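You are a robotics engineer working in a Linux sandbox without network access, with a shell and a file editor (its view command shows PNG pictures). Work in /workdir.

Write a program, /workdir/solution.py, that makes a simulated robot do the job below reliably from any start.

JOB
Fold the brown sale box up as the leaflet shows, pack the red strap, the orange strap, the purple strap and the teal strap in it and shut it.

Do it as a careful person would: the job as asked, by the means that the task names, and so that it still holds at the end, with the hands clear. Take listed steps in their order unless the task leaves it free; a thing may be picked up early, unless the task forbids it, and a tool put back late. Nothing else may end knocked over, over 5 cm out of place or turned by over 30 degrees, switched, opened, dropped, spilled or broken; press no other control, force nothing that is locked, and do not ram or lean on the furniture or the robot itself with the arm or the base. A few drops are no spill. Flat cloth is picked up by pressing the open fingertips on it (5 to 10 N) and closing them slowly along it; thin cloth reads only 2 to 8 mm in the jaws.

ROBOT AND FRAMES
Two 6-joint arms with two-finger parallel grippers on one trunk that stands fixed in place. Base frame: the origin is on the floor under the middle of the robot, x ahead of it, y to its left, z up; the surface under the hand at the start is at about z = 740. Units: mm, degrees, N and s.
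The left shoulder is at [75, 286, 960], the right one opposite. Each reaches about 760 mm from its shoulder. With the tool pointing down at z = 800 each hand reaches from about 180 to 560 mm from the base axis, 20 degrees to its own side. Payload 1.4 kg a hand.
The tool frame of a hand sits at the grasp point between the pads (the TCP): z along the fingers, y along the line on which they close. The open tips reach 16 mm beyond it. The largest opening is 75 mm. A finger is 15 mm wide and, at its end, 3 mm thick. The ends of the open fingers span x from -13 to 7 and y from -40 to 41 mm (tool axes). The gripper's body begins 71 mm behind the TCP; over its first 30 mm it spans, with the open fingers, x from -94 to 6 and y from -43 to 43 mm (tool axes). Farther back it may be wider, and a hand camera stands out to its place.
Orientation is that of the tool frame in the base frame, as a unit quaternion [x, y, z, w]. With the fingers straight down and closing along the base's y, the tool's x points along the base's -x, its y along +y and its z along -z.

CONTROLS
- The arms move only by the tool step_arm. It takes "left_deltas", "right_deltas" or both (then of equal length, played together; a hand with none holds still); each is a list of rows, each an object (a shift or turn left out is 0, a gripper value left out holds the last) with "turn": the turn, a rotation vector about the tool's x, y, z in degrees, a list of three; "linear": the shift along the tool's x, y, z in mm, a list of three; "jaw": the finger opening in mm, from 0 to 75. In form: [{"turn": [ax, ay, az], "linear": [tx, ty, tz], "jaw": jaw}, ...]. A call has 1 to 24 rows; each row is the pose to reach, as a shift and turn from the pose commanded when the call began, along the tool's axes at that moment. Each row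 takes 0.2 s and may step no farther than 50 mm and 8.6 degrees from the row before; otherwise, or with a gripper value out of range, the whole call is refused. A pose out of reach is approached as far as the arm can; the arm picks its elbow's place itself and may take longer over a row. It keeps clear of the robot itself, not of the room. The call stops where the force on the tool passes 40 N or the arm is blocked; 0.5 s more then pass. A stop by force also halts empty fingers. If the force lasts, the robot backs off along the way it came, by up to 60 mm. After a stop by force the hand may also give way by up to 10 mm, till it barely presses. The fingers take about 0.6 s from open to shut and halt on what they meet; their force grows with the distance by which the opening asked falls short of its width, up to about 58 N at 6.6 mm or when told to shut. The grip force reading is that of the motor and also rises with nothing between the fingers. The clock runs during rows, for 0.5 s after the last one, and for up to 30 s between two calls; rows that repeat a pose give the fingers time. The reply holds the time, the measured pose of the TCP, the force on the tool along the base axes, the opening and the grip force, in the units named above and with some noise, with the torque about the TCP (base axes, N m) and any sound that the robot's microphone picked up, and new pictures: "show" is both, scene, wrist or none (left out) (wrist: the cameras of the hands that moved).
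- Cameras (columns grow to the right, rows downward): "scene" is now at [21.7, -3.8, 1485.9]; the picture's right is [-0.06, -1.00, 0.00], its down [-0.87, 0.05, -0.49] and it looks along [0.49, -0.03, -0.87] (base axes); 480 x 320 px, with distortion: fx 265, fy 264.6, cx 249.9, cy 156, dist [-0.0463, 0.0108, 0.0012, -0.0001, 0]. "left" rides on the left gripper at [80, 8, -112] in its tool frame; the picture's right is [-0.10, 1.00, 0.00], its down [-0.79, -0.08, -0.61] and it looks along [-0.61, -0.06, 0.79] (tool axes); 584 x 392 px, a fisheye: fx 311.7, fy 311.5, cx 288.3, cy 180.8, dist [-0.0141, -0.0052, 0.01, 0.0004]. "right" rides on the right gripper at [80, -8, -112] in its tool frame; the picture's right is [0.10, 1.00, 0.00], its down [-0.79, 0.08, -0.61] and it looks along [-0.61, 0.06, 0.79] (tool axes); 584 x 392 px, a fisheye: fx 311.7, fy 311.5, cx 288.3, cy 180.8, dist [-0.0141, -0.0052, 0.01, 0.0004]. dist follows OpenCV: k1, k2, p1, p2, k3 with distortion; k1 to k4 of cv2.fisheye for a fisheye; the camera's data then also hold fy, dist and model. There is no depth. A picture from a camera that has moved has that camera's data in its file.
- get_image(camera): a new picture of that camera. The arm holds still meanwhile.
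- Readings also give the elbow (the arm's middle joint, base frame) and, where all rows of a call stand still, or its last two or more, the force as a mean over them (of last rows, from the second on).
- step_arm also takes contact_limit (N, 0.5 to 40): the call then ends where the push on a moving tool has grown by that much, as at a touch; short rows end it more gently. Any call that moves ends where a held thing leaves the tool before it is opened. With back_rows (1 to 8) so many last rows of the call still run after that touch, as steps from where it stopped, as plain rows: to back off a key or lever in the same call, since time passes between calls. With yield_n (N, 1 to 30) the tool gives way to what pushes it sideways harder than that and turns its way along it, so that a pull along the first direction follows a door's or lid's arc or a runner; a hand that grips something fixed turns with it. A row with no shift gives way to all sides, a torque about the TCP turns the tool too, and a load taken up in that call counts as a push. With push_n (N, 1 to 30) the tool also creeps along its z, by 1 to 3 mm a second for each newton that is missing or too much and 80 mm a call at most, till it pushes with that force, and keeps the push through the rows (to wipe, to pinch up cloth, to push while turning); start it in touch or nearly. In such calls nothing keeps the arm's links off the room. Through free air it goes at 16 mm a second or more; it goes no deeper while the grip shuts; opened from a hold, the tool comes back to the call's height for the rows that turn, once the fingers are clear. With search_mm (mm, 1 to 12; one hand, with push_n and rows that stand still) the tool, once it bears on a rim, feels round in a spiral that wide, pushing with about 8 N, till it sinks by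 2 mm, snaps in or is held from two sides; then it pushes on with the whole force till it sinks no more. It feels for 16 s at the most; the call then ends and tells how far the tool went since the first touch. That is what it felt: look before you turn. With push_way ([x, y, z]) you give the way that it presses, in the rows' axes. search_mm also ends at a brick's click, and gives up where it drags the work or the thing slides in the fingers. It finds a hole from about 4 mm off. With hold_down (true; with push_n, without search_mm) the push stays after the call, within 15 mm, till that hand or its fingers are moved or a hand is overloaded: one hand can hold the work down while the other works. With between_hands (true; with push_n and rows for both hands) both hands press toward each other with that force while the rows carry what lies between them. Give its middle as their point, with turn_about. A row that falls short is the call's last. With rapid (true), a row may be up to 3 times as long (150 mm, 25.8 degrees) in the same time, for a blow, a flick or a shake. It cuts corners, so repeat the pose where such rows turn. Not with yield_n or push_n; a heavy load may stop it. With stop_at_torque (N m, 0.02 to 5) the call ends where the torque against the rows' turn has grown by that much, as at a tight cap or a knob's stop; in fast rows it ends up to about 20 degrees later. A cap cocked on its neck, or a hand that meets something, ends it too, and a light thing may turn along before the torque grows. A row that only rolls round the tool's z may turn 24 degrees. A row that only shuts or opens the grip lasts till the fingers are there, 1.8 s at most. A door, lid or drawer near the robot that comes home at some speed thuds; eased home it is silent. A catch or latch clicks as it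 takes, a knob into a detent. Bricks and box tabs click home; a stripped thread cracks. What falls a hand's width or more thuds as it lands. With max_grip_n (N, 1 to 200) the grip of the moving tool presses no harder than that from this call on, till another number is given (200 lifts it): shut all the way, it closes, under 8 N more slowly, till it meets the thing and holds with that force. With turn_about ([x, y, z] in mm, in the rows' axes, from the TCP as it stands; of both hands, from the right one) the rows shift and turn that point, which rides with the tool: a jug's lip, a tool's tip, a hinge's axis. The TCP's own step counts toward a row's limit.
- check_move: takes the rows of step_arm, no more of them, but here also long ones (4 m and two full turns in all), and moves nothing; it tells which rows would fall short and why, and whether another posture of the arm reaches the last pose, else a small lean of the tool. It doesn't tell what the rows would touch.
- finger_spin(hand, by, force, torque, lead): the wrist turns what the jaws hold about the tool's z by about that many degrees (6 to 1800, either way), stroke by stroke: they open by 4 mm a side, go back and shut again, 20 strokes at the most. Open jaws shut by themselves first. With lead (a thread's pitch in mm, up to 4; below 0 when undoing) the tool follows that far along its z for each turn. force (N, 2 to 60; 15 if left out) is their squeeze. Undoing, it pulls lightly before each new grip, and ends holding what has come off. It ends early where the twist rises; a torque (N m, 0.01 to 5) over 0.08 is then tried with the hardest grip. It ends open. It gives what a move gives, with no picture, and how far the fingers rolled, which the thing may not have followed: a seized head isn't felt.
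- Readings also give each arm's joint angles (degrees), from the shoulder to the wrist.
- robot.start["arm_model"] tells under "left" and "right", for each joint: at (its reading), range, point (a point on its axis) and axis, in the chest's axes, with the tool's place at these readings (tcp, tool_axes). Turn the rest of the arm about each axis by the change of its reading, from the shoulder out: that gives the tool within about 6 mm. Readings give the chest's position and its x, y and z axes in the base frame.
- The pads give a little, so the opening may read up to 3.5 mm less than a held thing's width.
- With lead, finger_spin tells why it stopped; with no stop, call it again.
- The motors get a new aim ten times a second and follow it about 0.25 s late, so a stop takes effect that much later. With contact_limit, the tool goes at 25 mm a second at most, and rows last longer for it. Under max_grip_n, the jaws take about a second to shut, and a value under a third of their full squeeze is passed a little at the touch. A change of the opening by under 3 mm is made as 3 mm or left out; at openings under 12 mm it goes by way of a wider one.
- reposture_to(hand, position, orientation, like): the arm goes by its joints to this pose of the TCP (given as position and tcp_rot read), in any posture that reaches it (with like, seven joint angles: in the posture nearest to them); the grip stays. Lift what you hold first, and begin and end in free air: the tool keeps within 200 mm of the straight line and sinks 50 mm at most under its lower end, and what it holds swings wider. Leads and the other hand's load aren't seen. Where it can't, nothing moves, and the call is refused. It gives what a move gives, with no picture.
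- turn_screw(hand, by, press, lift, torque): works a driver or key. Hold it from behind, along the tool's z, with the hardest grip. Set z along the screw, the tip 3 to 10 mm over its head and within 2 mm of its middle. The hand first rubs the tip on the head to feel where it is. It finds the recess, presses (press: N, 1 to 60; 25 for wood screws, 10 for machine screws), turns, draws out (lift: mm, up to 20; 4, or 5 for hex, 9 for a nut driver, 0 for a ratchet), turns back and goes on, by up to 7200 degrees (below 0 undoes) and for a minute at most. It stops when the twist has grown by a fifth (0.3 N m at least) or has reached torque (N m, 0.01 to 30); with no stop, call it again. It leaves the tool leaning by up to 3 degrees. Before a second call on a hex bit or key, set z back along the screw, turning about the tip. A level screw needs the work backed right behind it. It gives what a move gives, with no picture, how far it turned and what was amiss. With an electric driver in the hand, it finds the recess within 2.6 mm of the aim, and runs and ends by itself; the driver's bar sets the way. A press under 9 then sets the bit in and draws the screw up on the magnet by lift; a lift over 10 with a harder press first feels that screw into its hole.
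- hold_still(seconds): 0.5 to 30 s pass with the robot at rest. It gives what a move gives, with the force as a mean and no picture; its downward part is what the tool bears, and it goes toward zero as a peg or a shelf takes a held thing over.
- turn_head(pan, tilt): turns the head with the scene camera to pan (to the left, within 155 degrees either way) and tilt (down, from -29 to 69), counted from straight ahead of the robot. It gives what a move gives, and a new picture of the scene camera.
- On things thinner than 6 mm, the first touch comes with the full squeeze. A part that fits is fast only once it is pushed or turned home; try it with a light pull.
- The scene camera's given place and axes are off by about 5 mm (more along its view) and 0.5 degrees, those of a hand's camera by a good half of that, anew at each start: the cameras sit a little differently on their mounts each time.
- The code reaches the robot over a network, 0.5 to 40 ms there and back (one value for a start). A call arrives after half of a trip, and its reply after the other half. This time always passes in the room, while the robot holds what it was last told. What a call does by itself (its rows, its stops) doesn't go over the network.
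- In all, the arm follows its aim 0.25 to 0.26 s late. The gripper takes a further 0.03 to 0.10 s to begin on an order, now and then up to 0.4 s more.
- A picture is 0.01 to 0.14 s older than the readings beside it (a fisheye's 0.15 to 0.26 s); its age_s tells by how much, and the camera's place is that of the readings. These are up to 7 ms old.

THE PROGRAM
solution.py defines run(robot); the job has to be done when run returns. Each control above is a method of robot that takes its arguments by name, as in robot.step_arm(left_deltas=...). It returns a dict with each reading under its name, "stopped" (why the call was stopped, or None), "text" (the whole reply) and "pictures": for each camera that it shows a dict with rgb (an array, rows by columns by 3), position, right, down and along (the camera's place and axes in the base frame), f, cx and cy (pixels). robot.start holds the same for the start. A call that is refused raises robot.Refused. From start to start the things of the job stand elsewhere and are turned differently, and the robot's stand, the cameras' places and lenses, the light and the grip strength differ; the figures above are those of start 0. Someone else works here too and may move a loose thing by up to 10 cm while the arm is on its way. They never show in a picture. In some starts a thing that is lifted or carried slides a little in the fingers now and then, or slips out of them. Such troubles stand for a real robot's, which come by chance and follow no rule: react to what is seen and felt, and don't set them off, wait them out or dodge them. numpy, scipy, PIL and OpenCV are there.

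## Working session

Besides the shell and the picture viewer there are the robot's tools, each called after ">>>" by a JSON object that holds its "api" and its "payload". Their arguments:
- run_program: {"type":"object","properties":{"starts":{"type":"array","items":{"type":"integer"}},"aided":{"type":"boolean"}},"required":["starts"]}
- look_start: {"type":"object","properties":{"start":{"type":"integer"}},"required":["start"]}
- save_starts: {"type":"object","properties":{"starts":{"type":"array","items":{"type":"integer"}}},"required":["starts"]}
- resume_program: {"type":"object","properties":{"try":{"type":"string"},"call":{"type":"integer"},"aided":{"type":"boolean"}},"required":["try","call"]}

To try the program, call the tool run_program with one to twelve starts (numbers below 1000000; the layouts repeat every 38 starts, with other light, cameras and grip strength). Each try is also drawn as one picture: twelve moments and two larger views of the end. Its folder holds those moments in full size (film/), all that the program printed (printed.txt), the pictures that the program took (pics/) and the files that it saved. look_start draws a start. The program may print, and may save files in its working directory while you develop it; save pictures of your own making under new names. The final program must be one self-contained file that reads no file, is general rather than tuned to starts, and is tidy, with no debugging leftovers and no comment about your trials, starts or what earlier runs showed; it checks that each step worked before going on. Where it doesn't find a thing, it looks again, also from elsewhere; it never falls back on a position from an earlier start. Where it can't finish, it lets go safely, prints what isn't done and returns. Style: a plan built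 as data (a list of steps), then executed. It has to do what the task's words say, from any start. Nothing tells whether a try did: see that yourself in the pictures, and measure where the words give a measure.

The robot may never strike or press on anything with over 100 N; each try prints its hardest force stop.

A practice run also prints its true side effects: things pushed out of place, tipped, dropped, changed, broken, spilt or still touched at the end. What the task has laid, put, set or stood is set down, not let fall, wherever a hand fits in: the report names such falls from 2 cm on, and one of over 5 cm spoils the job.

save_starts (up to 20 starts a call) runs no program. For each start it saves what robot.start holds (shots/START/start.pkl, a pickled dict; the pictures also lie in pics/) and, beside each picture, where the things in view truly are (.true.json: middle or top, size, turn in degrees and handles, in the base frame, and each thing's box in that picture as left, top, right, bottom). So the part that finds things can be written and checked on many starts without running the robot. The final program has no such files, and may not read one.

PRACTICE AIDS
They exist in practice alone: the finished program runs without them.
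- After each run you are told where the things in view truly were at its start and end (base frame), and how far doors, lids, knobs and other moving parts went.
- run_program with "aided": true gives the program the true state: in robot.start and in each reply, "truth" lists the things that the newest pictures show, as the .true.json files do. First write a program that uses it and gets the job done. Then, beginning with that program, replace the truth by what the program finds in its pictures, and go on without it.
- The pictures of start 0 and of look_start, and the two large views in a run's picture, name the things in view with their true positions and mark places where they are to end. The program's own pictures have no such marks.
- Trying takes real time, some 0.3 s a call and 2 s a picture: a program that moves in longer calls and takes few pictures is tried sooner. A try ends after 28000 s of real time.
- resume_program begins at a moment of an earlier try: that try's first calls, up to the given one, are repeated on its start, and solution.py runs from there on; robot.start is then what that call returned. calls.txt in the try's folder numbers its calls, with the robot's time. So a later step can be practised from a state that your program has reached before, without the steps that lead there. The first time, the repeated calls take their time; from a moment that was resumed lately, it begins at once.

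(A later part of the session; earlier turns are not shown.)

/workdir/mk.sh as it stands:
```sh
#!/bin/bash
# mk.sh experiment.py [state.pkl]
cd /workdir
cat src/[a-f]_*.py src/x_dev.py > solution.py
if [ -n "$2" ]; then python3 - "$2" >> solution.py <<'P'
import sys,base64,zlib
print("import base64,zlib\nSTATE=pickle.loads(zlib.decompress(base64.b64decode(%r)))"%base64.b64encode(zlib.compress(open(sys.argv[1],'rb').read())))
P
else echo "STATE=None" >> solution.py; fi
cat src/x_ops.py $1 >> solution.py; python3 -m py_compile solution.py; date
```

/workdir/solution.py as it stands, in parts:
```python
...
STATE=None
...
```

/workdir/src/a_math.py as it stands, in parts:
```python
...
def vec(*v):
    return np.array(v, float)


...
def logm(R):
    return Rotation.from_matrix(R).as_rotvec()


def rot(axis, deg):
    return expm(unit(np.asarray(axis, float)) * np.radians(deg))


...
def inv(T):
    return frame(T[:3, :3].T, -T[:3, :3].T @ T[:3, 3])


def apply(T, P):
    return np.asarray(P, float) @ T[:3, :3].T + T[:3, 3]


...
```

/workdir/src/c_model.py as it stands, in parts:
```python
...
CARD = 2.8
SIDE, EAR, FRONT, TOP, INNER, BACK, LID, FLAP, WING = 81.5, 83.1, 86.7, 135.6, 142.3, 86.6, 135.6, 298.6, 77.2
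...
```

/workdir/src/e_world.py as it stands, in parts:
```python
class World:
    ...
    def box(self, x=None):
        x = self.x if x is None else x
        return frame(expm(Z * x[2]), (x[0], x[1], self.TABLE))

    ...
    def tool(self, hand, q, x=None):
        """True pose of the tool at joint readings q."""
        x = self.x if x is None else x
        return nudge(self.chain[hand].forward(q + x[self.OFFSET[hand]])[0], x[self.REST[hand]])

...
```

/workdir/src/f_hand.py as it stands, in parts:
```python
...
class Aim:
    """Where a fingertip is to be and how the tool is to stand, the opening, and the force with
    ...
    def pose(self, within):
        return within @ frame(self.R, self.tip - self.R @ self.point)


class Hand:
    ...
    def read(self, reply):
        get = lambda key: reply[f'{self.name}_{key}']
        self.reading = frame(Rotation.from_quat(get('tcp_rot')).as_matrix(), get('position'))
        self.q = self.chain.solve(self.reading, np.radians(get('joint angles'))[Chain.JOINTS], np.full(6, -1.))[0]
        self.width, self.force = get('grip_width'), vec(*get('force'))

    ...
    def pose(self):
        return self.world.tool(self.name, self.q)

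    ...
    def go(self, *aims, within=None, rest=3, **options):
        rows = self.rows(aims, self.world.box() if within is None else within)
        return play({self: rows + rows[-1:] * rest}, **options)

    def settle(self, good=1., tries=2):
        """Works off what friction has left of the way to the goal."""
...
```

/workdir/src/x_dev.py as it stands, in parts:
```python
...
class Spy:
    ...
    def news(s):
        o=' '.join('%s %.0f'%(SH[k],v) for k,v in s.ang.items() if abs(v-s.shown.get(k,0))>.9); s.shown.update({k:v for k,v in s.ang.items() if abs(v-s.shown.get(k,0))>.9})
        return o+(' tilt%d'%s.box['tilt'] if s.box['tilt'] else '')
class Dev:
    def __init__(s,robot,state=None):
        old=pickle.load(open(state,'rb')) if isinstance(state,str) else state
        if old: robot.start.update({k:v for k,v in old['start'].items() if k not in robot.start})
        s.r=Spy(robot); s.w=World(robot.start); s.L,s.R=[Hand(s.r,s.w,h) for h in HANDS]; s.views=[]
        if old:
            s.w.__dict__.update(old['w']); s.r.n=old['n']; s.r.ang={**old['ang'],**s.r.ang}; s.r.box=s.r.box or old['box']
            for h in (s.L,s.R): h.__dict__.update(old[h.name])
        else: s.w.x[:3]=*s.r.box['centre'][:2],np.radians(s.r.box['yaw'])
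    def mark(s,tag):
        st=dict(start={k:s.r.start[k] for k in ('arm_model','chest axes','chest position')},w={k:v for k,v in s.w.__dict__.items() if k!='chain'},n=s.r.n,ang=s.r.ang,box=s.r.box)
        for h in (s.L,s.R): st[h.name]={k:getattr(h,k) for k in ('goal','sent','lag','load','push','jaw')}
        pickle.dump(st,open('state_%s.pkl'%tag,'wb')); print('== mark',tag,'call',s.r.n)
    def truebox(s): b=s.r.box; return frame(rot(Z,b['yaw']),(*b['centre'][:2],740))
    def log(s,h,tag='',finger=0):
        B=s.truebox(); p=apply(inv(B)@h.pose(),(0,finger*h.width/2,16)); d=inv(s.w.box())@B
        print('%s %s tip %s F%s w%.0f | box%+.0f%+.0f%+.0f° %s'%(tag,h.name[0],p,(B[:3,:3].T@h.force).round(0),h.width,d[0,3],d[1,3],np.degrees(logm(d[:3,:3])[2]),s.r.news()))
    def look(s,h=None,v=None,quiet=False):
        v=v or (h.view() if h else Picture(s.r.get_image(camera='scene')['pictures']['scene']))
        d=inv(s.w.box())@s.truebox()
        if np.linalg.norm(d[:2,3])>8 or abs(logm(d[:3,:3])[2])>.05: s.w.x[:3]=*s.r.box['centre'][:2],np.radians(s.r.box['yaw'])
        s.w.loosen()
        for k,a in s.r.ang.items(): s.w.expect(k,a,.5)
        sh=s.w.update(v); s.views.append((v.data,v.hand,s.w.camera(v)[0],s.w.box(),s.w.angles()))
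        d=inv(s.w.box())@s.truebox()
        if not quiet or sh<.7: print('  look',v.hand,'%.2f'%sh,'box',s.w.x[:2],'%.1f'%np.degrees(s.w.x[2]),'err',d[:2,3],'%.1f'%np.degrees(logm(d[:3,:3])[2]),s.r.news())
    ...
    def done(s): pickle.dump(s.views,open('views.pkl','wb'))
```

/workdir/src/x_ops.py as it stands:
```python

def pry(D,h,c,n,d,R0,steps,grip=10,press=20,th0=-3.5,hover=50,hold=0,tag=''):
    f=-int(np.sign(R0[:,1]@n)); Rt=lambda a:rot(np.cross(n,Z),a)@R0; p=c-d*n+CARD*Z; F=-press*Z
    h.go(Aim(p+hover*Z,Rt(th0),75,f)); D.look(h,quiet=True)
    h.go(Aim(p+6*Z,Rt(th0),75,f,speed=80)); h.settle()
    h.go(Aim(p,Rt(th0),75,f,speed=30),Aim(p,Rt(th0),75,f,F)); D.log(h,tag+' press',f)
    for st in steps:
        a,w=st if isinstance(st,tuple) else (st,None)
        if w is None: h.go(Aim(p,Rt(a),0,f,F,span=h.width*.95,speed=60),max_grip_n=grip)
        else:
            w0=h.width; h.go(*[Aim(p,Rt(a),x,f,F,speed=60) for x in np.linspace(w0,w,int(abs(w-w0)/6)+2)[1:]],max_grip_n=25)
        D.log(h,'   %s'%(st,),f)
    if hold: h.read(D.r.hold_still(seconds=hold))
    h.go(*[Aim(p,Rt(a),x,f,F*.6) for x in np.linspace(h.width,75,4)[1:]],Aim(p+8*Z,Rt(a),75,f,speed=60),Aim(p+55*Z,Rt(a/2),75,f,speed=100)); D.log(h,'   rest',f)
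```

>>> {"api": "run_program", "payload": {"starts": [13], "aided": true}}

```text
start 13: the program ran to its end; ended at 85 s after 54 calls; force stops 0; side effects: none; picture: runs/023_start13/film.png
truly, at the start (base frame, mm): brown sale box middle [345.0, -121.0, 741.0], turned 8.0 degrees; red strap middle [468.0, 271.0, 750.0], turned -33.0 degrees; brown sale box inside top [345.0, -119.0, 743.0], turned 8.0 degrees; orange strap middle [312.0, 317.0, 750.0], turned 73.0 degrees; purple strap middle [283.0, -417.0, 750.0], turned -105.0 degrees; teal strap middle [393.0, -394.0, 750.0], turned 39.0 degrees; brown sale box inner wall middle [369.0, -286.0, 741.0], turned to 0.0 degrees (shut 90.0, open 0.0); brown sale box wall top middle [365.0, -259.0, 741.0], turned to -0.0 degrees (shut 90.0, open 0.0); brown sale box back wall middle [330.0, -11.0, 741.0], turned to -0.0 degrees (shut 90.0, open 0.0); brown sale box lid middle [315.0, 94.0, 741.0], turned to 0.0 degrees (shut 90.0, open 0.0); brown sale box left back ear middle [225.0, -26.0, 741.0], turned to 0.0 degrees (shut 90.0, open 0.0); brown sale box left lid wing middle [219.0, 84.0, 741.0], turned to 0.0 degrees (shut 90.0, open 0.0); brown sale box front wall middle [361.0, -231.0, 741.0], turned to -0.0 degrees (shut 90.0, open 0.0); brown sale box left front ear middle [256.0, -247.0, 741.0], turned to -0.0 degrees (shut 90.0, open 0.0); brown sale box right front ear middle [466.0, -217.0, 741.0], turned to -0.0 degrees (shut 90.0, open 0.0); brown sale box right lid wing middle [409.0, 111.0, 741.0], turned to 0.0 degrees (shut 90.0, open 0.0)
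truly, at the end (base frame, mm): brown sale box middle [306.0, -121.0, 742.0], turned 5.0 degrees; red strap middle [468.0, 271.0, 750.0], turned -33.0 degrees; brown sale box inside top [306.0, -119.0, 743.0], turned 5.0 degrees; orange strap middle [312.0, 317.0, 750.0], turned 73.0 degrees; purple strap middle [283.0, -417.0, 750.0], turned -105.0 degrees; teal strap middle [393.0, -394.0, 750.0], turned 39.0 degrees; brown sale box right side middle [410.0, -113.0, 752.0], turned to 25.2 degrees (shut 90.0, open 0.0); brown sale box right front ear middle [419.0, -225.0, 752.0], turned to 0.0 degrees (shut 90.0, open 0.0); brown sale box right back ear middle [401.0, -2.0, 752.0], turned to 0.0 degrees (shut 90.0, open 0.0); brown sale box front wall middle [315.0, -232.0, 742.0], turned to 0.1 degrees (shut 90.0, open 0.0); brown sale box wall top middle [318.0, -260.0, 742.0], turned to -0.0 degrees (shut 90.0, open 0.0); brown sale box back wall middle [297.0, -10.0, 741.0], turned to -0.0 degrees (shut 90.0, open 0.0); brown sale box inner wall middle [320.0, -287.0, 742.0], turned to -0.0 degrees (shut 90.0, open 0.0); brown sale box left side middle [201.0, -130.0, 742.0], turned to 0.0 degrees (shut 90.0, open 0.0); brown sale box left front ear middle [210.0, -242.0, 742.0], turned to 0.0 degrees (shut 90.0, open 0.0); brown sale box right lid wing middle [384.0, 106.0, 742.0], turned to 0.1 degrees (shut 90.0, open 0.0)
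truly, parts that move: brown sale box inner wall turns from 90 (shut) to 0 (open) degrees: 0 at the start, 0 to 0 on the way, -0 at the end; brown sale box wall top turns from 90 (shut) to 0 (open) degrees: -0 at the start, -0 to -0 on the way, -0 at the end; brown sale box back wall turns from 90 (shut) to 0 (open) degrees: -0 at the start, -0 to 0.1 on the way, -0 at the end; brown sale box lid turns from 90 (shut) to 0 (open) degrees: 0 at the start, 0 to 0 on the way, 0 at the end; brown sale box left back ear turns from 90 (shut) to 0 (open) degrees: 0 at the start, 0 to 0.1 on the way, 0 at the end; brown sale box left lid wing turns from 90 (shut) to 0 (open) degrees: 0 at the start, 0 to 0 on the way, 0 at the end; brown sale box front wall turns from 90 (shut) to 0 (open) degrees: -0 at the start, -0 to 0.1 on the way, 0.1 at the end; brown sale box left front ear turns from 90 (shut) to 0 (open) degrees: -0 at the start, -0 to -0 on the way, 0 at the end
left mount [ 5.7  1.3 -7.5] off [-0.5  0.1  0.5  1.8  1.2 -0.5]
right mount [-0.3  4.3 -0.9] off [ 0.5 -0.7  0.4 -1.3 -1.   1.9]
== mark init call 19
 press r tip [ 66.9 -10.7   3.6] F[-7. -1. 24.] w74 | box-4-8-1° 
   -3.5 r tip [72.3 -9.5  2.6] F[-2. -2. 19.] w62 | box-1-9-1° 
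   10 r tip [70.5 -8.8  2.8] F[ 3.  0. 17.] w61 | box-1-9-1° S+ 18
   20 r tip [68.3 -9.9  1.5] F[ 4.  1. 16.] w58 | box-1-9-1° S+ 30
   30 r tip [ 71.9 -10.3   1.1] F[ 4.  0. 12.] w34 | box-5-8-1° S+ 14
   rest r tip [ 73.6 -13.   57.7] F[-2. -0.  0.] w75 | box-10-7-1° 
 press r tip [ 69.5 -12.8   2.9] F[-5. -0. 22.] w74 | box-5-6-1° 
   -2 r tip [ 72.4 -10.9   2.8] F[ 0. -0. 17.] w62 | box-4-6-1° 
   10 r tip [ 72.7 -10.2   3. ] F[ 3. -0. 17.] w58 | box-4-6-1° S+ 31
   20 r tip [ 84.7 -10.4   3.3] F[ 3.  1. 10.] w45 | box-12-5-2° 
   30 r tip [81.  -9.7  1.3] F[ 7. -0. 14.] w44 | box-14-6-2° S+ 40
   rest r tip [ 83.4 -11.8  58.4] F[-3. -1.  0.] w74 | box-18-5-2° S+ 17
 press r tip [ 61.4 -13.    2.2] F[ 1.  1. 23.] w74 | box-5-6-1° 
   0 r tip [ 61.2 -11.5   2.7] F[ 1. -1. 21.] w71 | box-5-6-1° 
   10 r tip [ 62.7 -11.5   3.1] F[ 1.  0. 18.] w66 | box-5-6-1° S+ 32
   20 r tip [ 63.3 -11.2   2.6] F[ 3. -0. 14.] w60 | box-5-6-1° S+ 46
   30 r tip [ 80.5 -12.1   1.6] F[6. 0. 9.] w44 | box-21-3-3° S+ 42
   rest r tip [ 84.6 -12.5  58.7] F[-2. -1.  0.] w75 | box-24-2-3° S+ 25
== mark s1 call 52
  look right 0.82 box [ 309.8 -114.8] 5.7 err [-4.4 -5.8] -0.7 
  look None 0.79 box [ 313.7 -112.7] 4.6 err [-8.4 -7.7] 0.4
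```

```bash
cd /workdir; python3 - <<'E'
s=open('src/x_dev.py').read()
s=s.replace("B=s.truebox(); p=apply(inv(B)@h.pose(),(0,finger*h.width/2,16)); d=inv(s.w.box())@B","B=s.truebox()@s.off; p=apply(inv(B)@h.pose(),(0,finger*h.width/2,16)); d=inv(s.w.box())@B")
s=s.replace("        d=inv(s.w.box())@s.truebox()\n        if np.linalg.norm(d[:2,3])>8 or abs(logm(d[:3,:3])[2])>.05: s.w.x[:3]=*s.r.box['centre'][:2],np.radians(s.r.box['yaw'])","        B=s.truebox()@s.off; d=inv(s.w.box())@B\n        if np.linalg.norm(d[:2,3])>4 or abs(logm(d[:3,:3])[2])>.03: s.w.x[:3]=*B[:2,3],logm(B[:3,:3])[2]")
s=s.replace("        d=inv(s.w.box())@s.truebox()\n        if not quiet","        s.off=inv(s.truebox())@s.w.box(); d=inv(s.off)\n        if not quiet")
s=s.replace("        else: s.w.x[:3]=*s.r.box['centre'][:2],np.radians(s.r.box['yaw'])","        else: s.w.x[:3]=*s.r.box['centre'][:2],np.radians(s.r.box['yaw'])\n        s.off=old.get('off',inv(s.truebox())@s.w.box()) if old else np.eye(4)")
s=s.replace("n=s.r.n,ang","off=s.off,n=s.r.n,ang")
open('src/x_dev.py','w').write(s)
E
cat >> src/x_ops.py <<'E'

def ratchet(D,h,c,n,d,R0,strokes,grip=6,press=26,hover=50,tag='',leave=True):
    f=-int(np.sign(R0[:,1]@n)); Rt=lambda a:rot(np.cross(n,Z),a)@R0; p=c-d*n+CARD*Z; F=-press*Z; th0=-2.5
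    h.go(Aim(p+hover*Z,Rt(th0),75,f)); D.look(h,quiet=True)
    h.go(Aim(p+6*Z,Rt(th0),75,f,speed=80)); h.settle()
    h.go(Aim(p,Rt(th0),75,f,speed=30),Aim(p,Rt(th0),75,f,F)); D.log(h,tag+' press',f)
    for angs in strokes:
        h.go(Aim(p,Rt(th0),0,f,F,span=max(h.width-10,55)),max_grip_n=grip); D.log(h,'   shut',f)
        for a in angs:
            h.go(Aim(p,Rt(a),0,f,F,span=h.width*.92,speed=70),rest=0); D.log(h,'   %s'%a,f)
        h.go(*[Aim(p,Rt(a),x,f,F) for x in np.linspace(h.width+4,75,3)],Aim(p,Rt(th0),75,f,F)); D.log(h,'   rest',f)
    if leave: h.go(Aim(p+8*Z,Rt(th0),75,f,speed=60),Aim(p+55*Z,Rt(th0),75,f,speed=100))
E
cat > e.py <<'E'
def run(robot):
    D=Dev(robot,STATE); h=D.R
    R0=tool(90,90,10); c=vec(SIDE,-20,0)
    ratchet(D,h,c,X,20,R0,[[20],[15,30],[15,30],[15,30]])
    D.mark('s1'); D.look(h); D.done()
E
./mk.sh e.py runs/023_start13/state_init.pkl
```

```text
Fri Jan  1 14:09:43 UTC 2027
```

>>> {"api": "resume_program", "payload": {"try": "023_start13", "call": 19, "aided": true}}

```text
start 13: the program ran to its end; ended at 73 s after 23 calls; force stops 0; side effects: none; picture: runs/024_start13/film.png
truly, at the start (base frame, mm): brown sale box middle [345.0, -121.0, 741.0], turned 8.0 degrees; red strap middle [468.0, 271.0, 750.0], turned -33.0 degrees; brown sale box inside top [345.0, -119.0, 743.0], turned 8.0 degrees; orange strap middle [312.0, 317.0, 750.0], turned 73.0 degrees; purple strap middle [283.0, -417.0, 750.0], turned -105.0 degrees; teal strap middle [393.0, -394.0, 750.0], turned 39.0 degrees; brown sale box inner wall middle [369.0, -286.0, 741.0], turned to 0.0 degrees (shut 90.0, open 0.0); brown sale box wall top middle [365.0, -259.0, 741.0], turned to -0.0 degrees (shut 90.0, open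 0.0); brown sale box back wall middle [330.0, -11.0, 741.0], turned to -0.0 degrees (shut 90.0, open 0.0); brown sale box lid middle [315.0, 94.0, 741.0], turned to 0.0 degrees (shut 90.0, open 0.0); brown sale box left back ear middle [225.0, -26.0, 741.0], turned to 0.0 degrees (shut 90.0, open 0.0); brown sale box left lid wing middle [219.0, 84.0, 741.0], turned to 0.0 degrees (shut 90.0, open 0.0); brown sale box front wall middle [361.0, -231.0, 741.0], turned to -0.0 degrees (shut 90.0, open 0.0); brown sale box left front ear middle [256.0, -247.0, 741.0], turned to -0.0 degrees (shut 90.0, open 0.0); brown sale box right front ear middle [466.0, -217.0, 741.0], turned to -0.0 degrees (shut 90.0, open 0.0); brown sale box right lid wing middle [409.0, 111.0, 741.0], turned to 0.0 degrees (shut 90.0, open 0.0)
truly, at the end (base frame, mm): brown sale box middle [351.0, -120.0, 742.0], turned 8.0 degrees; red strap middle [468.0, 271.0, 750.0], turned -33.0 degrees; brown sale box inside top [350.0, -118.0, 743.0], turned 8.0 degrees; orange strap middle [312.0, 317.0, 750.0], turned 73.0 degrees; purple strap middle [283.0, -417.0, 750.0], turned -105.0 degrees; teal strap middle [393.0, -394.0, 750.0], turned 39.0 degrees; brown sale box right side middle [456.0, -104.0, 742.0], turned to 0.1 degrees (shut 90.0, open 0.0); brown sale box right front ear middle [472.0, -216.0, 742.0], turned to 0.1 degrees (shut 90.0, open 0.0); brown sale box front wall middle [367.0, -230.0, 742.0], turned to 0.0 degrees (shut 90.0, open 0.0); brown sale box right back ear middle [439.0, 5.0, 742.0], turned to 0.0 degrees (shut 90.0, open 0.0); brown sale box wall top middle [371.0, -258.0, 742.0], turned to -0.0 degrees (shut 90.0, open 0.0); brown sale box back wall middle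 [334.0, -10.0, 742.0], turned to -0.0 degrees (shut 90.0, open 0.0); brown sale box inner wall middle [375.0, -285.0, 742.0], turned to -0.0 degrees (shut 90.0, open 0.0); brown sale box left side middle [246.0, -136.0, 742.0], turned to 0.0 degrees (shut 90.0, open 0.0); brown sale box left front ear middle [262.0, -247.0, 742.0], turned to 0.0 degrees (shut 90.0, open 0.0); brown sale box left back ear middle [230.0, -26.0, 742.0], turned to 0.1 degrees (shut 90.0, open 0.0)
truly, parts that move: brown sale box inner wall turns from 90 (shut) to 0 (open) degrees: 0 at the start, 0 to 0 on the way, -0 at the end; brown sale box wall top turns from 90 (shut) to 0 (open) degrees: -0 at the start, -0 to -0 on the way, -0 at the end; brown sale box back wall turns from 90 (shut) to 0 (open) degrees: -0 at the start, -0 to -0 on the way, -0 at the end; brown sale box lid turns from 90 (shut) to 0 (open) degrees: 0 at the start, 0 to 0 on the way, 0 at the end; brown sale box left back ear turns from 90 (shut) to 0 (open) degrees: 0 at the start, 0 to 0.1 on the way, 0.1 at the end; brown sale box left lid wing turns from 90 (shut) to 0 (open) degrees: 0 at the start, 0 to 0 on the way, 0 at the end; brown sale box front wall turns from 90 (shut) to 0 (open) degrees: -0 at the start, -0 to 0.1 on the way, 0 at the end; brown sale box left front ear turns from 90 (shut) to 0 (open) degrees: -0 at the start, -0 to 0.1 on the way, 0 at the end
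 press r tip [ 61.  -20.5   2.1] F[-7. -0. 29.] w74 | box-0+0-0° 
   shut r tip [ 60.8 -19.7   2.6] F[ 0. -0. 25.] w68 | box+2-0-0° S+ 1
   20 r tip [ 55.6 -19.6   0.8] F[-0. -0. 25.] w49 | box+2-0-0° 
   rest r tip [ 60.9 -20.3   2.4] F[-2.  1. 26.] w75 | box+3-0-0° 
   shut r tip [ 61.2 -19.7   2.7] F[ 3.  1. 23.] w68 | box+3-0-0° 
   15 r tip [ 60.  -21.5   1.9] F[-2.  1. 22.] w16 | box+6-1+1° S+ 0
   30 r tip [ 54.4 -19.8  -0.5] F[ 3.  1. 18.] w0 | box+6-1+1° 
   rest r tip [ 62.6 -21.1   2.5] F[-2. -1. 26.] w75 | box+6-1+1° 
   shut r tip [ 61.4 -20.1   2.6] F[ 3.  0. 23.] w67 | box+6+0+1° 
   15 r tip [ 56.7 -20.5   1.5] F[-0. -0. 22.] w51 | box+7-0+1° 
   30 r tip [ 55.3 -20.    0.3] F[ 6.  0. 18.] w28 | box+7-0+1° 
   rest r tip [ 62.7 -21.7   2.3] F[-3.  0. 27.] w75 | box+7-0+1° 
   shut r tip [ 61.2 -20.    2.5] F[ 3.  1. 24.] w67 | box+8-0+1° 
   15 r tip [ 57.2 -20.    1.4] F[ 0. -1. 22.] w52 | box+8-0+1° 
   30 r tip [ 55.3 -20.    0.4] F[ 3.  0. 15.] w13 | box+9-0+1° 
   rest r tip [ 62.1 -21.1   2.5] F[-2.  1. 27.] w74 | box+8-0+1° 
== mark s1 call 41
  look right 1.00 box [ 354.  -110.8] 9.3 err [-4.5 -8.6] -1.3
```

```bash
cd /workdir; sed -i 's/th0=-2.5$/th0=-3.5/' src/x_ops.py; cat > e.py <<'E'
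def run(robot):
    D=Dev(robot,STATE); h=D.R
    R0=tool(90,90,10); c=vec(SIDE,-20,0)
    ratchet(D,h,c,X,20,R0,[[10,20],[15,30],[15,30],[15,30]],grip=12,press=30)
    D.mark('s1'); D.look(h); D.done()
E
./mk.sh e.py runs/023_start13/state_init.pkl
```

```text
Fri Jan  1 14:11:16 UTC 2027
```

>>> {"api": "resume_program", "payload": {"try": "023_start13", "call": 19, "aided": true}}

```text
start 13: the program ran to its end; ended at 71 s after 24 calls; force stops 0; side effects: none; picture: runs/025_start13/film.png
truly, at the start (base frame, mm): brown sale box middle [345.0, -121.0, 741.0], turned 8.0 degrees; red strap middle [468.0, 271.0, 750.0], turned -33.0 degrees; brown sale box inside top [345.0, -119.0, 743.0], turned 8.0 degrees; orange strap middle [312.0, 317.0, 750.0], turned 73.0 degrees; purple strap middle [283.0, -417.0, 750.0], turned -105.0 degrees; teal strap middle [393.0, -394.0, 750.0], turned 39.0 degrees; brown sale box inner wall middle [369.0, -286.0, 741.0], turned to 0.0 degrees (shut 90.0, open 0.0); brown sale box wall top middle [365.0, -259.0, 741.0], turned to -0.0 degrees (shut 90.0, open 0.0); brown sale box back wall middle [330.0, -11.0, 741.0], turned to -0.0 degrees (shut 90.0, open 0.0); brown sale box lid middle [315.0, 94.0, 741.0], turned to 0.0 degrees (shut 90.0, open 0.0); brown sale box left back ear middle [225.0, -26.0, 741.0], turned to 0.0 degrees (shut 90.0, open 0.0); brown sale box left lid wing middle [219.0, 84.0, 741.0], turned to 0.0 degrees (shut 90.0, open 0.0); brown sale box front wall middle [361.0, -231.0, 741.0], turned to -0.0 degrees (shut 90.0, open 0.0); brown sale box left front ear middle [256.0, -247.0, 741.0], turned to -0.0 degrees (shut 90.0, open 0.0); brown sale box right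 front ear middle [466.0, -217.0, 741.0], turned to -0.0 degrees (shut 90.0, open 0.0); brown sale box right lid wing middle [409.0, 111.0, 741.0], turned to 0.0 degrees (shut 90.0, open 0.0)
truly, at the end (base frame, mm): brown sale box middle [338.0, -120.0, 742.0], turned 8.0 degrees; red strap middle [468.0, 271.0, 750.0], turned -33.0 degrees; brown sale box inside top [338.0, -119.0, 743.0], turned 8.0 degrees; orange strap middle [312.0, 317.0, 750.0], turned 73.0 degrees; purple strap middle [283.0, -417.0, 750.0], turned -105.0 degrees; teal strap middle [393.0, -394.0, 750.0], turned 39.0 degrees; brown sale box right side middle [439.0, -107.0, 756.0], turned to 35.7 degrees (shut 90.0, open 0.0); brown sale box right front ear middle [454.0, -218.0, 756.0], turned to 0.0 degrees (shut 90.0, open 0.0); brown sale box right back ear middle [424.0, 3.0, 756.0], turned to 0.0 degrees (shut 90.0, open 0.0); brown sale box front wall middle [353.0, -231.0, 742.0], turned to 0.1 degrees (shut 90.0, open 0.0); brown sale box wall top middle [357.0, -258.0, 742.0], turned to -0.0 degrees (shut 90.0, open 0.0); brown sale box back wall middle [323.0, -10.0, 742.0], turned to 0.0 degrees (shut 90.0, open 0.0); brown sale box inner wall middle [361.0, -286.0, 742.0], turned to 0.0 degrees (shut 90.0, open 0.0); brown sale box left side middle [233.0, -135.0, 742.0], turned to 0.0 degrees (shut 90.0, open 0.0); brown sale box left front ear middle [248.0, -246.0, 742.0], turned to 0.0 degrees (shut 90.0, open 0.0); brown sale box right lid wing middle [403.0, 111.0, 742.0], turned to 0.0 degrees (shut 90.0, open 0.0)
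truly, parts that move: brown sale box inner wall turns from 90 (shut) to 0 (open) degrees: 0 at the start, 0 to 0 on the way, 0 at the end; brown sale box wall top turns from 90 (shut) to 0 (open) degrees: -0 at the start, -0 to -0 on the way, -0 at the end; brown sale box back wall turns from 90 (shut) to 0 (open) degrees: -0 at the start, -0 to -0 on the way, 0 at the end; brown sale box lid turns from 90 (shut) to 0 (open) degrees: 0 at the start, 0 to 0 on the way, 0 at the end; brown sale box left back ear turns from 90 (shut) to 0 (open) degrees: 0 at the start, 0 to 0.1 on the way, 0.1 at the end; brown sale box left lid wing turns from 90 (shut) to 0 (open) degrees: 0 at the start, 0 to 0 on the way, 0 at the end; brown sale box front wall turns from 90 (shut) to 0 (open) degrees: -0 at the start, -0 to 0.1 on the way, 0.1 at the end; brown sale box left front ear turns from 90 (shut) to 0 (open) degrees: -0 at the start, -0 to -0 on the way, 0 at the end
 press r tip [ 58.9 -22.8  -0.5] F[-6. -0. 31.] w74 | box-0+0-0° 
   shut r tip [ 64.1 -22.2   2. ] F[-1. -0. 28.] w65 | box+1-0-0° 
   10 r tip [ 59.5 -20.7   1.3] F[ 3. -0. 28.] w64 | box+1-0-0° S+ 18
   20 r tip [ 56.1 -21.5  -1.1] F[ 3.  0. 25.] w63 | box+1-0-0° S+ 31
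   rest r tip [ 63.8 -22.7  -0.2] F[-3.  0. 31.] w74 | box+1-0-0° S+ 10
   shut r tip [ 63.5 -20.    2.2] F[-1. -1. 27.] w64 | box+3-0-0° 
   15 r tip [ 57.3 -21.    0.6] F[ 4. -0. 26.] w62 | box+3-0-0° S+ 35
   30 r tip [ 54.2 -21.6  -3.2] F[ 5.  1. 19.] w58 | box+3-0-0° S+ 56
   rest r tip [ 64.  -21.9   0.5] F[-1. -0. 30.] w75 | box+3-0-0° S+ 24
   shut r tip [ 63.9 -21.2   1.5] F[-1.  0. 28.] w61 | box+3-0-0° 
   15 r tip [ 60.4 -20.7  -0.1] F[ 1.  0. 24.] w54 | box+3-0-0° S+ 50
   30 r tip [ 60.5 -19.6  -0.7] F[ 6. -2. 21.] w48 | box+3-0-0° S+ 69
   rest r tip [ 69.3 -20.9   1.3] F[-2.  0. 29.] w75 | box+3-0-0° S+ 32
   shut r tip [ 69.1 -20.7   1.8] F[-1.  0. 29.] w55 | box+3+0-0° 
   15 r tip [ 64.2 -20.3   0.8] F[ 1. -1. 23.] w46 | box+3+0-0° S+ 60
   30 r tip [ 69.4 -19.7   0.6] F[ 8. -1. 16.] w36 | box-3+1-0° S+ 76
   rest r tip [ 78.9 -22.    0. ] F[-2. -1. 29.] w75 | box-6+2-0° S+ 36
== mark s1 call 42
  look right 0.98 box [ 341.5 -112.2] 8.7 err [-4.6 -7.2] -0.7
```

```bash
cd /workdir; cat > e.py <<'E'
def run(robot):
    D=Dev(robot,STATE); h=D.R
    R0=tool(90,90,10); c=vec(SIDE,-20,0)
    pry(D,h,c,X,30,R0,[0,10,(10,30),(0,30)],grip=15,press=28,th0=0,hover=60)
    pry(D,h,c,X,30,R0,[0,10,(10,30),(0,30)],grip=15,press=28,th0=0,hover=60,hold=20)
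    D.mark('s2')
    pry(D,h,c,X,45,R0,[(15,75),(15,55),(15,45),(15,35),(15,25)],grip=15,press=28,th0=5,hover=60)
    D.mark('s3'); D.look(h); D.done()
E
./mk.sh e.py runs/025_start13/state_s1.pkl
```

```text
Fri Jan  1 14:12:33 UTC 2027
```

>>> {"api": "resume_program", "payload": {"try": "025_start13", "call": 42, "aided": true}}

```text
start 13: the program ran to its end; ended at 144 s after 35 calls; force stops 0; side effects: none; picture: runs/026_start13/film.png
truly, at the start (base frame, mm): brown sale box middle [345.0, -121.0, 741.0], turned 8.0 degrees; red strap middle [468.0, 271.0, 750.0], turned -33.0 degrees; brown sale box inside top [345.0, -119.0, 743.0], turned 8.0 degrees; orange strap middle [312.0, 317.0, 750.0], turned 73.0 degrees; purple strap middle [283.0, -417.0, 750.0], turned -105.0 degrees; teal strap middle [393.0, -394.0, 750.0], turned 39.0 degrees; brown sale box inner wall middle [369.0, -286.0, 741.0], turned to 0.0 degrees (shut 90.0, open 0.0); brown sale box wall top middle [365.0, -259.0, 741.0], turned to -0.0 degrees (shut 90.0, open 0.0); brown sale box back wall middle [330.0, -11.0, 741.0], turned to -0.0 degrees (shut 90.0, open 0.0); brown sale box lid middle [315.0, 94.0, 741.0], turned to 0.0 degrees (shut 90.0, open 0.0); brown sale box left back ear middle [225.0, -26.0, 741.0], turned to 0.0 degrees (shut 90.0, open 0.0); brown sale box left lid wing middle [219.0, 84.0, 741.0], turned to 0.0 degrees (shut 90.0, open 0.0); brown sale box front wall middle [361.0, -231.0, 741.0], turned to -0.0 degrees (shut 90.0, open 0.0); brown sale box left front ear middle [256.0, -247.0, 741.0], turned to -0.0 degrees (shut 90.0, open 0.0); brown sale box right front ear middle [466.0, -217.0, 741.0], turned to -0.0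 degrees (shut 90.0, open 0.0); brown sale box right lid wing middle [409.0, 111.0, 741.0], turned to 0.0 degrees (shut 90.0, open 0.0)
truly, at the end (base frame, mm): brown sale box middle [320.0, -120.0, 742.0], turned 6.0 degrees; red strap middle [468.0, 271.0, 750.0], turned -33.0 degrees; brown sale box inside top [320.0, -118.0, 743.0], turned 6.0 degrees; orange strap middle [312.0, 317.0, 750.0], turned 73.0 degrees; purple strap middle [283.0, -417.0, 750.0], turned -105.0 degrees; teal strap middle [393.0, -394.0, 750.0], turned 39.0 degrees; brown sale box right side middle [416.0, -110.0, 761.0], turned to 53.8 degrees (shut 90.0, open 0.0); brown sale box right front ear middle [427.0, -222.0, 761.0], turned to 0.0 degrees (shut 90.0, open 0.0); brown sale box front wall middle [331.0, -230.0, 742.0], turned to 0.1 degrees (shut 90.0, open 0.0); brown sale box right back ear middle [404.0, 0.0, 761.0], turned to 0.0 degrees (shut 90.0, open 0.0); brown sale box wall top middle [334.0, -258.0, 742.0], turned to -0.0 degrees (shut 90.0, open 0.0); brown sale box back wall middle [309.0, -9.0, 741.0], turned to -0.0 degrees (shut 90.0, open 0.0); brown sale box inner wall middle [337.0, -285.0, 742.0], turned to 0.0 degrees (shut 90.0, open 0.0); brown sale box left side middle [214.0, -130.0, 742.0], turned to 0.1 degrees (shut 90.0, open 0.0); brown sale box left front ear middle [226.0, -242.0, 742.0], turned to 0.1 degrees (shut 90.0, open 0.0); brown sale box left back ear middle [203.0, -20.0, 742.0], turned to 0.1 degrees (shut 90.0, open 0.0)
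truly, parts that move: brown sale box inner wall turns from 90 (shut) to 0 (open) degrees: 0 at the start, 0 to 0 on the way, 0 at the end; brown sale box wall top turns from 90 (shut) to 0 (open) degrees: -0 at the start, -0 to -0 on the way, -0 at the end; brown sale box back wall turns from 90 (shut) to 0 (open) degrees: -0 at the start, -0 to -0 on the way, -0 at the end; brown sale box lid turns from 90 (shut) to 0 (open) degrees: 0 at the start, 0 to 0 on the way, 0 at the end; brown sale box left back ear turns from 90 (shut) to 0 (open) degrees: 0 at the start, 0 to 0.1 on the way, 0.1 at the end; brown sale box left lid wing turns from 90 (shut) to 0 (open) degrees: 0 at the start, 0 to 0 on the way, 0 at the end; brown sale box front wall turns from 90 (shut) to 0 (open) degrees: -0 at the start, -0 to 0.1 on the way, 0.1 at the end; brown sale box left front ear turns from 90 (shut) to 0 (open) degrees: -0 at the start, -0 to 0.1 on the way, 0.1 at the end
 press r tip [ 48.3 -18.6   1.2] F[-1.  0. 29.] w75 | box-0+0+0° S+ 36
   0 r tip [ 48.7 -17.8   1.4] F[ 2.  1. 27.] w62 | box+1-0+0° S+ 47
   10 r tip [ 47.6 -18.1   1.3] F[-1. -1. 27.] w42 | box+1-0+0° S+ 83
   (10, 30) r tip [ 46.2 -17.7   1.4] F[ 3. -1. 25.] w31 | box+1-0+0° S+ 96
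   (0, 30) r tip [ 50.4 -18.5   1.6] F[-1.  0. 28.] w31 | box+1-0+0° S+ 87
   rest r tip [ 52.6 -22.7  56.3] F[ 1.  0. -3.] w75 | box-1-1+0° S+ 49
 press r tip [ 48.  -20.1   0.6] F[ 0. -0. 30.] w75 | box-0-0-0° 
   0 r tip [ 49.1 -20.5   1.1] F[-1.  0. 31.] w57 | box-0-0-0° S+ 55
   10 r tip [ 47.3 -20.3   1.2] F[-1.  0. 27.] w36 | box-0-0-0° S+ 91
   (10, 30) r tip [ 45.9 -19.2   1. ] F[ 3. -0. 27.] w31 | box-0-0-0° S+ 101
   (0, 30) r tip [ 48.6 -21.2  -1.3] F[-3.  1. 28.] w32 | box-0-0-0° S+ 92
   rest r tip [ 52.3 -21.9  57.3] F[-0.  1. -1.] w74 | box-1+0-0° S+ 54
== mark s2 call 64
 press r tip [ 41.4 -21.5  -0.9] F[-0.  0. 30.] w74 | box-8+2-2° S+ 45
   (15, 75) r tip [ 41.1 -19.2   1.5] F[ 2.  1. 26.] w74 | box-8+2-2° S+ 50
   (15, 55) r tip [ 56.4 -18.3   1.3] F[ 3. -1. 21.] w54 | box-14+3-2° S+ 58
   (15, 45) r tip [ 56.8 -17.9   1. ] F[ 3. -1. 22.] w44 | box-13+3-2° S+ 71
   (15, 35) r tip [ 57.2 -17.9   1.1] F[ 3. -1. 21.] w34 | box-13+3-2° S+ 85
   (15, 25) r tip [ 57.3 -17.7   0.9] F[ 5.  0. 21.] w24 | box-13+3-2° S+ 96
   rest r tip [ 50.3 -21.6  56.8] F[-0.  0. -2.] w75 | box-15+3-2° S+ 54
== mark s3 call 76
  look right 0.84 box [ 324.9 -111.9] 6.7 err [-5.8 -7.5] -0.7
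```

```bash
cd /workdir; sed -i "s/print('%s %s tip %s F%s w%.0f |/print('%s %s tip %s F%s w%.0f g%.0f |/; s/,h.width,d\[0,3\]/,h.width,s.r.last.get(h.name+'_grasp_force',0),d[0,3]/" src/x_dev.py; cat > e.py <<'E'
def run(robot):
    D=Dev(robot,STATE); h=D.R
    R0=tool(90,90,10); c=vec(SIDE,-20,0); n=X; d=36
    f=-int(np.sign(R0[:,1]@n)); Rt=lambda a:rot(np.cross(n,Z),a)@R0; p=c-d*n+CARD*Z; F=-28*Z
    h.go(Aim(p+60*Z,Rt(0),75,f)); D.look(h)
    h.go(Aim(p,Rt(0),75,f,speed=60),Aim(p,Rt(0),75,f,F),Aim(p,Rt(10),75,f,F)); D.log(h,'press',f)
    for g in (2,3,4,6,8,10):
        h.go(Aim(p,Rt(10),0,f,F,span=h.width-8),max_grip_n=g,rest=8); D.log(h,'grip %d'%g,f)
    for a,w in ((20,36),(30,36),(35,32),(35,28),(35,24),(35,20)):
        h.go(Aim(p,Rt(a),w,f,F,speed=60),max_grip_n=25); D.log(h,'%d %d'%(a,w),f)
    h.go(*[Aim(p,Rt(a),x,f,F) for x in (35,55,75)],Aim(p,Rt(0),75,f,F),Aim(p+60*Z,Rt(0),75,f,speed=60)); D.log(h,'rest',f)
    D.mark('s3')
    pry(D,h,c,X,48,R0,[(15,75),(25,62),(30,52),(35,44),(35,38),(33,32),(28,27),(22,22)],grip=15,press=30,th0=0,hover=60)
    D.mark('s4'); D.look(h); D.done()
E
./mk.sh e.py runs/026_start13/state_s2.pkl
```

```text
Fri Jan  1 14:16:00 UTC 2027
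```

>>> {"api": "resume_program", "payload": {"try": "026_start13", "call": 64, "aided": true}}

```text
start 13: the program ran to its end; ended at 179 s after 32 calls; force stops 0; side effects: none; picture: runs/027_start13/film.png
truly, at the start (base frame, mm): brown sale box middle [345.0, -121.0, 741.0], turned 8.0 degrees; red strap middle [468.0, 271.0, 750.0], turned -33.0 degrees; brown sale box inside top [345.0, -119.0, 743.0], turned 8.0 degrees; orange strap middle [312.0, 317.0, 750.0], turned 73.0 degrees; purple strap middle [283.0, -417.0, 750.0], turned -105.0 degrees; teal strap middle [393.0, -394.0, 750.0], turned 39.0 degrees; brown sale box inner wall middle [369.0, -286.0, 741.0], turned to 0.0 degrees (shut 90.0, open 0.0); brown sale box wall top middle [365.0, -259.0, 741.0], turned to -0.0 degrees (shut 90.0, open 0.0); brown sale box back wall middle [330.0, -11.0, 741.0], turned to -0.0 degrees (shut 90.0, open 0.0); brown sale box lid middle [315.0, 94.0, 741.0], turned to 0.0 degrees (shut 90.0, open 0.0); brown sale box left back ear middle [225.0, -26.0, 741.0], turned to 0.0 degrees (shut 90.0, open 0.0); brown sale box left lid wing middle [219.0, 84.0, 741.0], turned to 0.0 degrees (shut 90.0, open 0.0); brown sale box front wall middle [361.0, -231.0, 741.0], turned to -0.0 degrees (shut 90.0, open 0.0); brown sale box left front ear middle [256.0, -247.0, 741.0], turned to -0.0 degrees (shut 90.0, open 0.0); brown sale box right front ear middle [466.0, -217.0, 741.0], turned to -0.0 degrees (shut 90.0, open 0.0); brown sale box right lid wing middle [409.0, 111.0, 741.0], turned to 0.0 degrees (shut 90.0, open 0.0)
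truly, at the end (base frame, mm): brown sale box middle [331.0, -122.0, 742.0], turned 7.0 degrees; red strap middle [468.0, 271.0, 750.0], turned -33.0 degrees; brown sale box inside top [331.0, -120.0, 743.0], turned 7.0 degrees; orange strap middle [312.0, 317.0, 750.0], turned 73.0 degrees; purple strap middle [283.0, -417.0, 750.0], turned -105.0 degrees; teal strap middle [393.0, -394.0, 750.0], turned 39.0 degrees; brown sale box right side middle [416.0, -111.0, 766.0], turned to 81.0 degrees (shut 90.0, open 0.0); brown sale box right front ear middle [429.0, -223.0, 766.0], turned to 1.0 degrees (shut 90.0, open 0.0); brown sale box front wall middle [345.0, -232.0, 742.0], turned to 0.1 degrees (shut 90.0, open 0.0); brown sale box right back ear middle [402.0, -2.0, 766.0], turned to 1.0 degrees (shut 90.0, open 0.0); brown sale box wall top middle [349.0, -260.0, 742.0], turned to -0.0 degrees (shut 90.0, open 0.0); brown sale box back wall middle [317.0, -12.0, 741.0], turned to -0.0 degrees (shut 90.0, open 0.0); brown sale box inner wall middle [352.0, -287.0, 742.0], turned to -0.0 degrees (shut 90.0, open 0.0); brown sale box left side middle [226.0, -135.0, 742.0], turned to 0.0 degrees (shut 90.0, open 0.0); brown sale box left front ear middle [240.0, -247.0, 742.0], turned to 0.0 degrees (shut 90.0, open 0.0); brown sale box left back ear middle [212.0, -25.0, 742.0], turned to 0.1 degrees (shut 90.0, open 0.0)
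truly, parts that move: brown sale box inner wall turns from 90 (shut) to 0 (open) degrees: 0 at the start, 0 to 0 on the way, -0 at the end; brown sale box wall top turns from 90 (shut) to 0 (open) degrees: -0 at the start, -0 to -0 on the way, -0 at the end; brown sale box back wall turns from 90 (shut) to 0 (open) degrees: -0 at the start, -0 to -0 on the way, -0 at the end; brown sale box lid turns from 90 (shut) to 0 (open) degrees: 0 at the start, 0 to 0 on the way, 0 at the end; brown sale box left back ear turns from 90 (shut) to 0 (open) degrees: 0 at the start, 0 to 0.1 on the way, 0.1 at the end; brown sale box left lid wing turns from 90 (shut) to 0 (open) degrees: 0 at the start, 0 to 0 on the way, 0 at the end; brown sale box front wall turns from 90 (shut) to 0 (open) degrees: -0 at the start, -0 to 0.1 on the way, 0.1 at the end; brown sale box left front ear turns from 90 (shut) to 0 (open) degrees: -0 at the start, -0 to -0 on the way, 0 at the end
  look right 0.99 box [ 339.5 -112.8] 8.7 err [-4.7 -7.6] -0.7 S+ 54
press r tip [ 39.9 -21.6   1.5] F[ 2. -1. 26.] w74 g0 | box+0-0+0° 
grip 2 r tip [ 41.5 -21.3   1.1] F[ 1. -1. 28.] w42 g1 | box+0-0+0° S+ 91
grip 3 r tip [ 40.  -22.2   1. ] F[ 3. -0. 27.] w37 g3 | box+0+1+0° S+ 100
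grip 4 r tip [ 39.3 -22.3   1.1] F[ 3. -1. 26.] w37 g3 | box+0+1+0° 
grip 6 r tip [ 40.9 -22.4   1. ] F[ 2. -0. 26.] w34 g9 | box+0+1+0° S+ 103
grip 8 r tip [ 40.9 -22.3   1. ] F[ 4. -1. 26.] w34 g8 | box+0+1+0° 
grip 10 r tip [ 40.9 -22.3   1. ] F[ 2. -1. 26.] w34 g8 | box+0+1+0° 
20 36 r tip [ 39.7 -22.8   0.2] F[ 1. -1. 24.] w36 g0 | box+0+1+0° S+ 106
30 36 r tip [ 37.4 -22.9  -2.4] F[ 5. -0. 22.] w36 g0 | box+0+1+0° S+ 112
35 32 r tip [ 36.5 -23.3  -4.1] F[ 3.  1. 24.] w31 g0 | box+0+1+0° S+ 121
35 28 r tip [ 36.5 -23.2  -4.1] F[ 3. -1. 27.] w28 g0 | box+0+1+0° S+ 126
35 24 r tip [ 37.  -23.2  -4.3] F[ 1. -1. 27.] w24 g0 | box+0+1+0° S+ 135
35 20 r tip [ 39.  -23.1  -4.5] F[ 1. -1. 24.] w21 g4 | box+0+1+0° FE+ -9 S+ 139 BE+ -8
rest r tip [ 47.4 -23.8  63.8] F[ 0.  0. -1.] w75 g0 | box+0-0+0° FE+ 0 S+ 77 BE+ 0
== mark s3 call 80
 press r tip [ 34.4 -19.9  -0.6] F[-0.  1. 31.] w75 g0 | box+0+0-0° 
   (15, 75) r tip [ 32.4 -18.3   0.8] F[ 1. -0. 27.] w74 g0 | box+0+0-0° 
   (25, 62) r tip [ 29.  -19.   -2.8] F[ 4.  1. 26.] w61 g0 | box+0+0-0° S+ 89
   (30, 52) r tip [ 28.2 -19.   -3.6] F[ 5. -0. 24.] w51 g0 | box+0+0-0° S+ 104
   (35, 44) r tip [ 28.3 -18.7  -4. ] F[ 4.  1. 23.] w42 g0 | box+0+0-0° S+ 117
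   (35, 38) r tip [ 27.9 -18.7  -4.5] F[ 5.  0. 25.] w37 g0 | box+0+0-0° S+ 123
   (33, 32) r tip [ 29.2 -19.9  -4.5] F[-1. -1. 24.] w32 g0 | box+0+0-0° S+ 132
   (28, 27) r tip [ 30.4 -20.5  -3. ] F[ 1.  0. 18.] w28 g3 | box+0+0-0° FE+ -9 S+ 139 BE+ -9
   (22, 22) r tip [ 36.7 -20.2  -3.1] F[-0.  0. 21.] w23 g6 | box+0+0-0° FE+ -12 S+ 141 BE+ -12
   rest r tip [ 39.3 -18.3  60. ] F[-3. -0.  0.] w74 g0 | box-5-0-1° FE+ 1 S+ 81 BE+ 1
== mark s4 call 95
  look right 0.85 box [ 335.4 -112.5] 7.9 err [-5.7 -8.8] -0.9
```

```bash
cd /workdir; cat > src/x_ops.py <<'E'

def stroke(D,h,c,n,d,R0,script,press=26,hover=50,th0=-3.5,tag=''):
    f=-int(np.sign(R0[:,1]@n)); Rt=lambda a:rot(np.cross(n,Z),a)@R0; p=c-d*n+CARD*Z; F=-press*Z
    h.go(Aim(p+hover*Z,Rt(th0),75,f)); D.look(h,quiet=True)
    h.go(Aim(p+6*Z,Rt(th0),75,f,speed=80)); h.settle()
    h.go(Aim(p,Rt(th0),75,f,speed=30),Aim(p,Rt(th0),75,f,F),rest=1); out=tag+' d%d'%d
    for a,span,grip,rest in script:
        h.go(Aim(p,Rt(a),0,f,F,span=span,speed=70),max_grip_n=grip,rest=rest); out+=' | %d: w%.0f x%.0f %s'%(a,h.width,(c-apply(inv(D.truebox()@D.off)@h.pose(),(0,f*h.width/2,16)))@n,D.r.news())
    h.go(*[Aim(p,Rt(a),x,f,F) for x in np.linspace(h.width+4,75,3)],Aim(p,Rt(0),75,f,F*.5),Aim(p+hover*Z,Rt(0),75,f,speed=100),rest=1); print(out,'| rest',D.r.news())

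def side(D,h,s,R0,y=-20):
    c=vec(s*SIDE,y,0); n=s*X
    stroke(D,h,c,n,20,R0,[(-3.5,66,12,3),(27,60,12,0)])
    stroke(D,h,c,n,21,R0,[(-3.5,65,12,3),(27,56,12,0)])
    stroke(D,h,c,n,26,R0,[(-2,66,10,3),(15,50,10,4),(15,30,10,4),(25,20,18,10)],th0=-2,hover=60)

def hold(D,h,p,R,force=12,jaw=75):
    h.go(Aim(vec(*p,80),R,jaw)); D.look(h,quiet=True); h.go(Aim(vec(*p,8),R,jaw,speed=100)); h.settle(2)
    h.go(Aim(vec(*p,CARD),R,jaw,speed=30),Aim(vec(*p,CARD),R,jaw,0,-force*Z),rest=1)
def unhold(D,h,z=90):
    T=inv(D.w.box())@h.pose(); p=apply(T,(0,0,16)); h.go(Aim(vec(p[0],p[1],z),T[:3,:3],h.jaw,speed=100),rest=0)

def ear(D,h,s,e,R,z=14,r=36,end=150):
    c=vec(s*(SIDE+2),e*EAR,z); at=lambda a,r=r:c+r*(e*Y*np.cos(np.radians(a))-s*X*np.sin(np.radians(a)))
    h.go(Aim(at(-40)+60*Z,R,0)); h.go(Aim(at(-40),R,0,speed=100),rest=0)
    out='ear'
    for a in (30,90,120,end):
        a0={30:-40,90:30,120:90,end:120}[a]
        h.go(*[Aim(at(x),R,0,speed=70) for x in np.linspace(a0,a,4)[1:]],rest=1); out+=' | %d %s'%(a,D.r.news())
    h.go(*[Aim(at(x),R,0,speed=100) for x in (120,90,60,40)],Aim(at(40)+60*Z,R,0)); D.log(h,out+' |')
E
cat > e.py <<'E'
def run(robot):
    D=Dev(robot,STATE); h=D.R
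    side(D,h,1,tool(90,90,10)); side(D,h,-1,tool(90,90,10))
    D.mark('sides'); D.look(h); D.look()
    hold(D,D.L,(0,150),tool(0,-45,15))
    for s in (1,-1): ear(D,h,s,-1,tool(-85,0,10))
    D.mark('ears'); D.look(h); D.look(); D.done()
E
./mk.sh e.py runs/023_start13/state_init.pkl
```

```text
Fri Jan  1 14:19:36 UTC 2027
```

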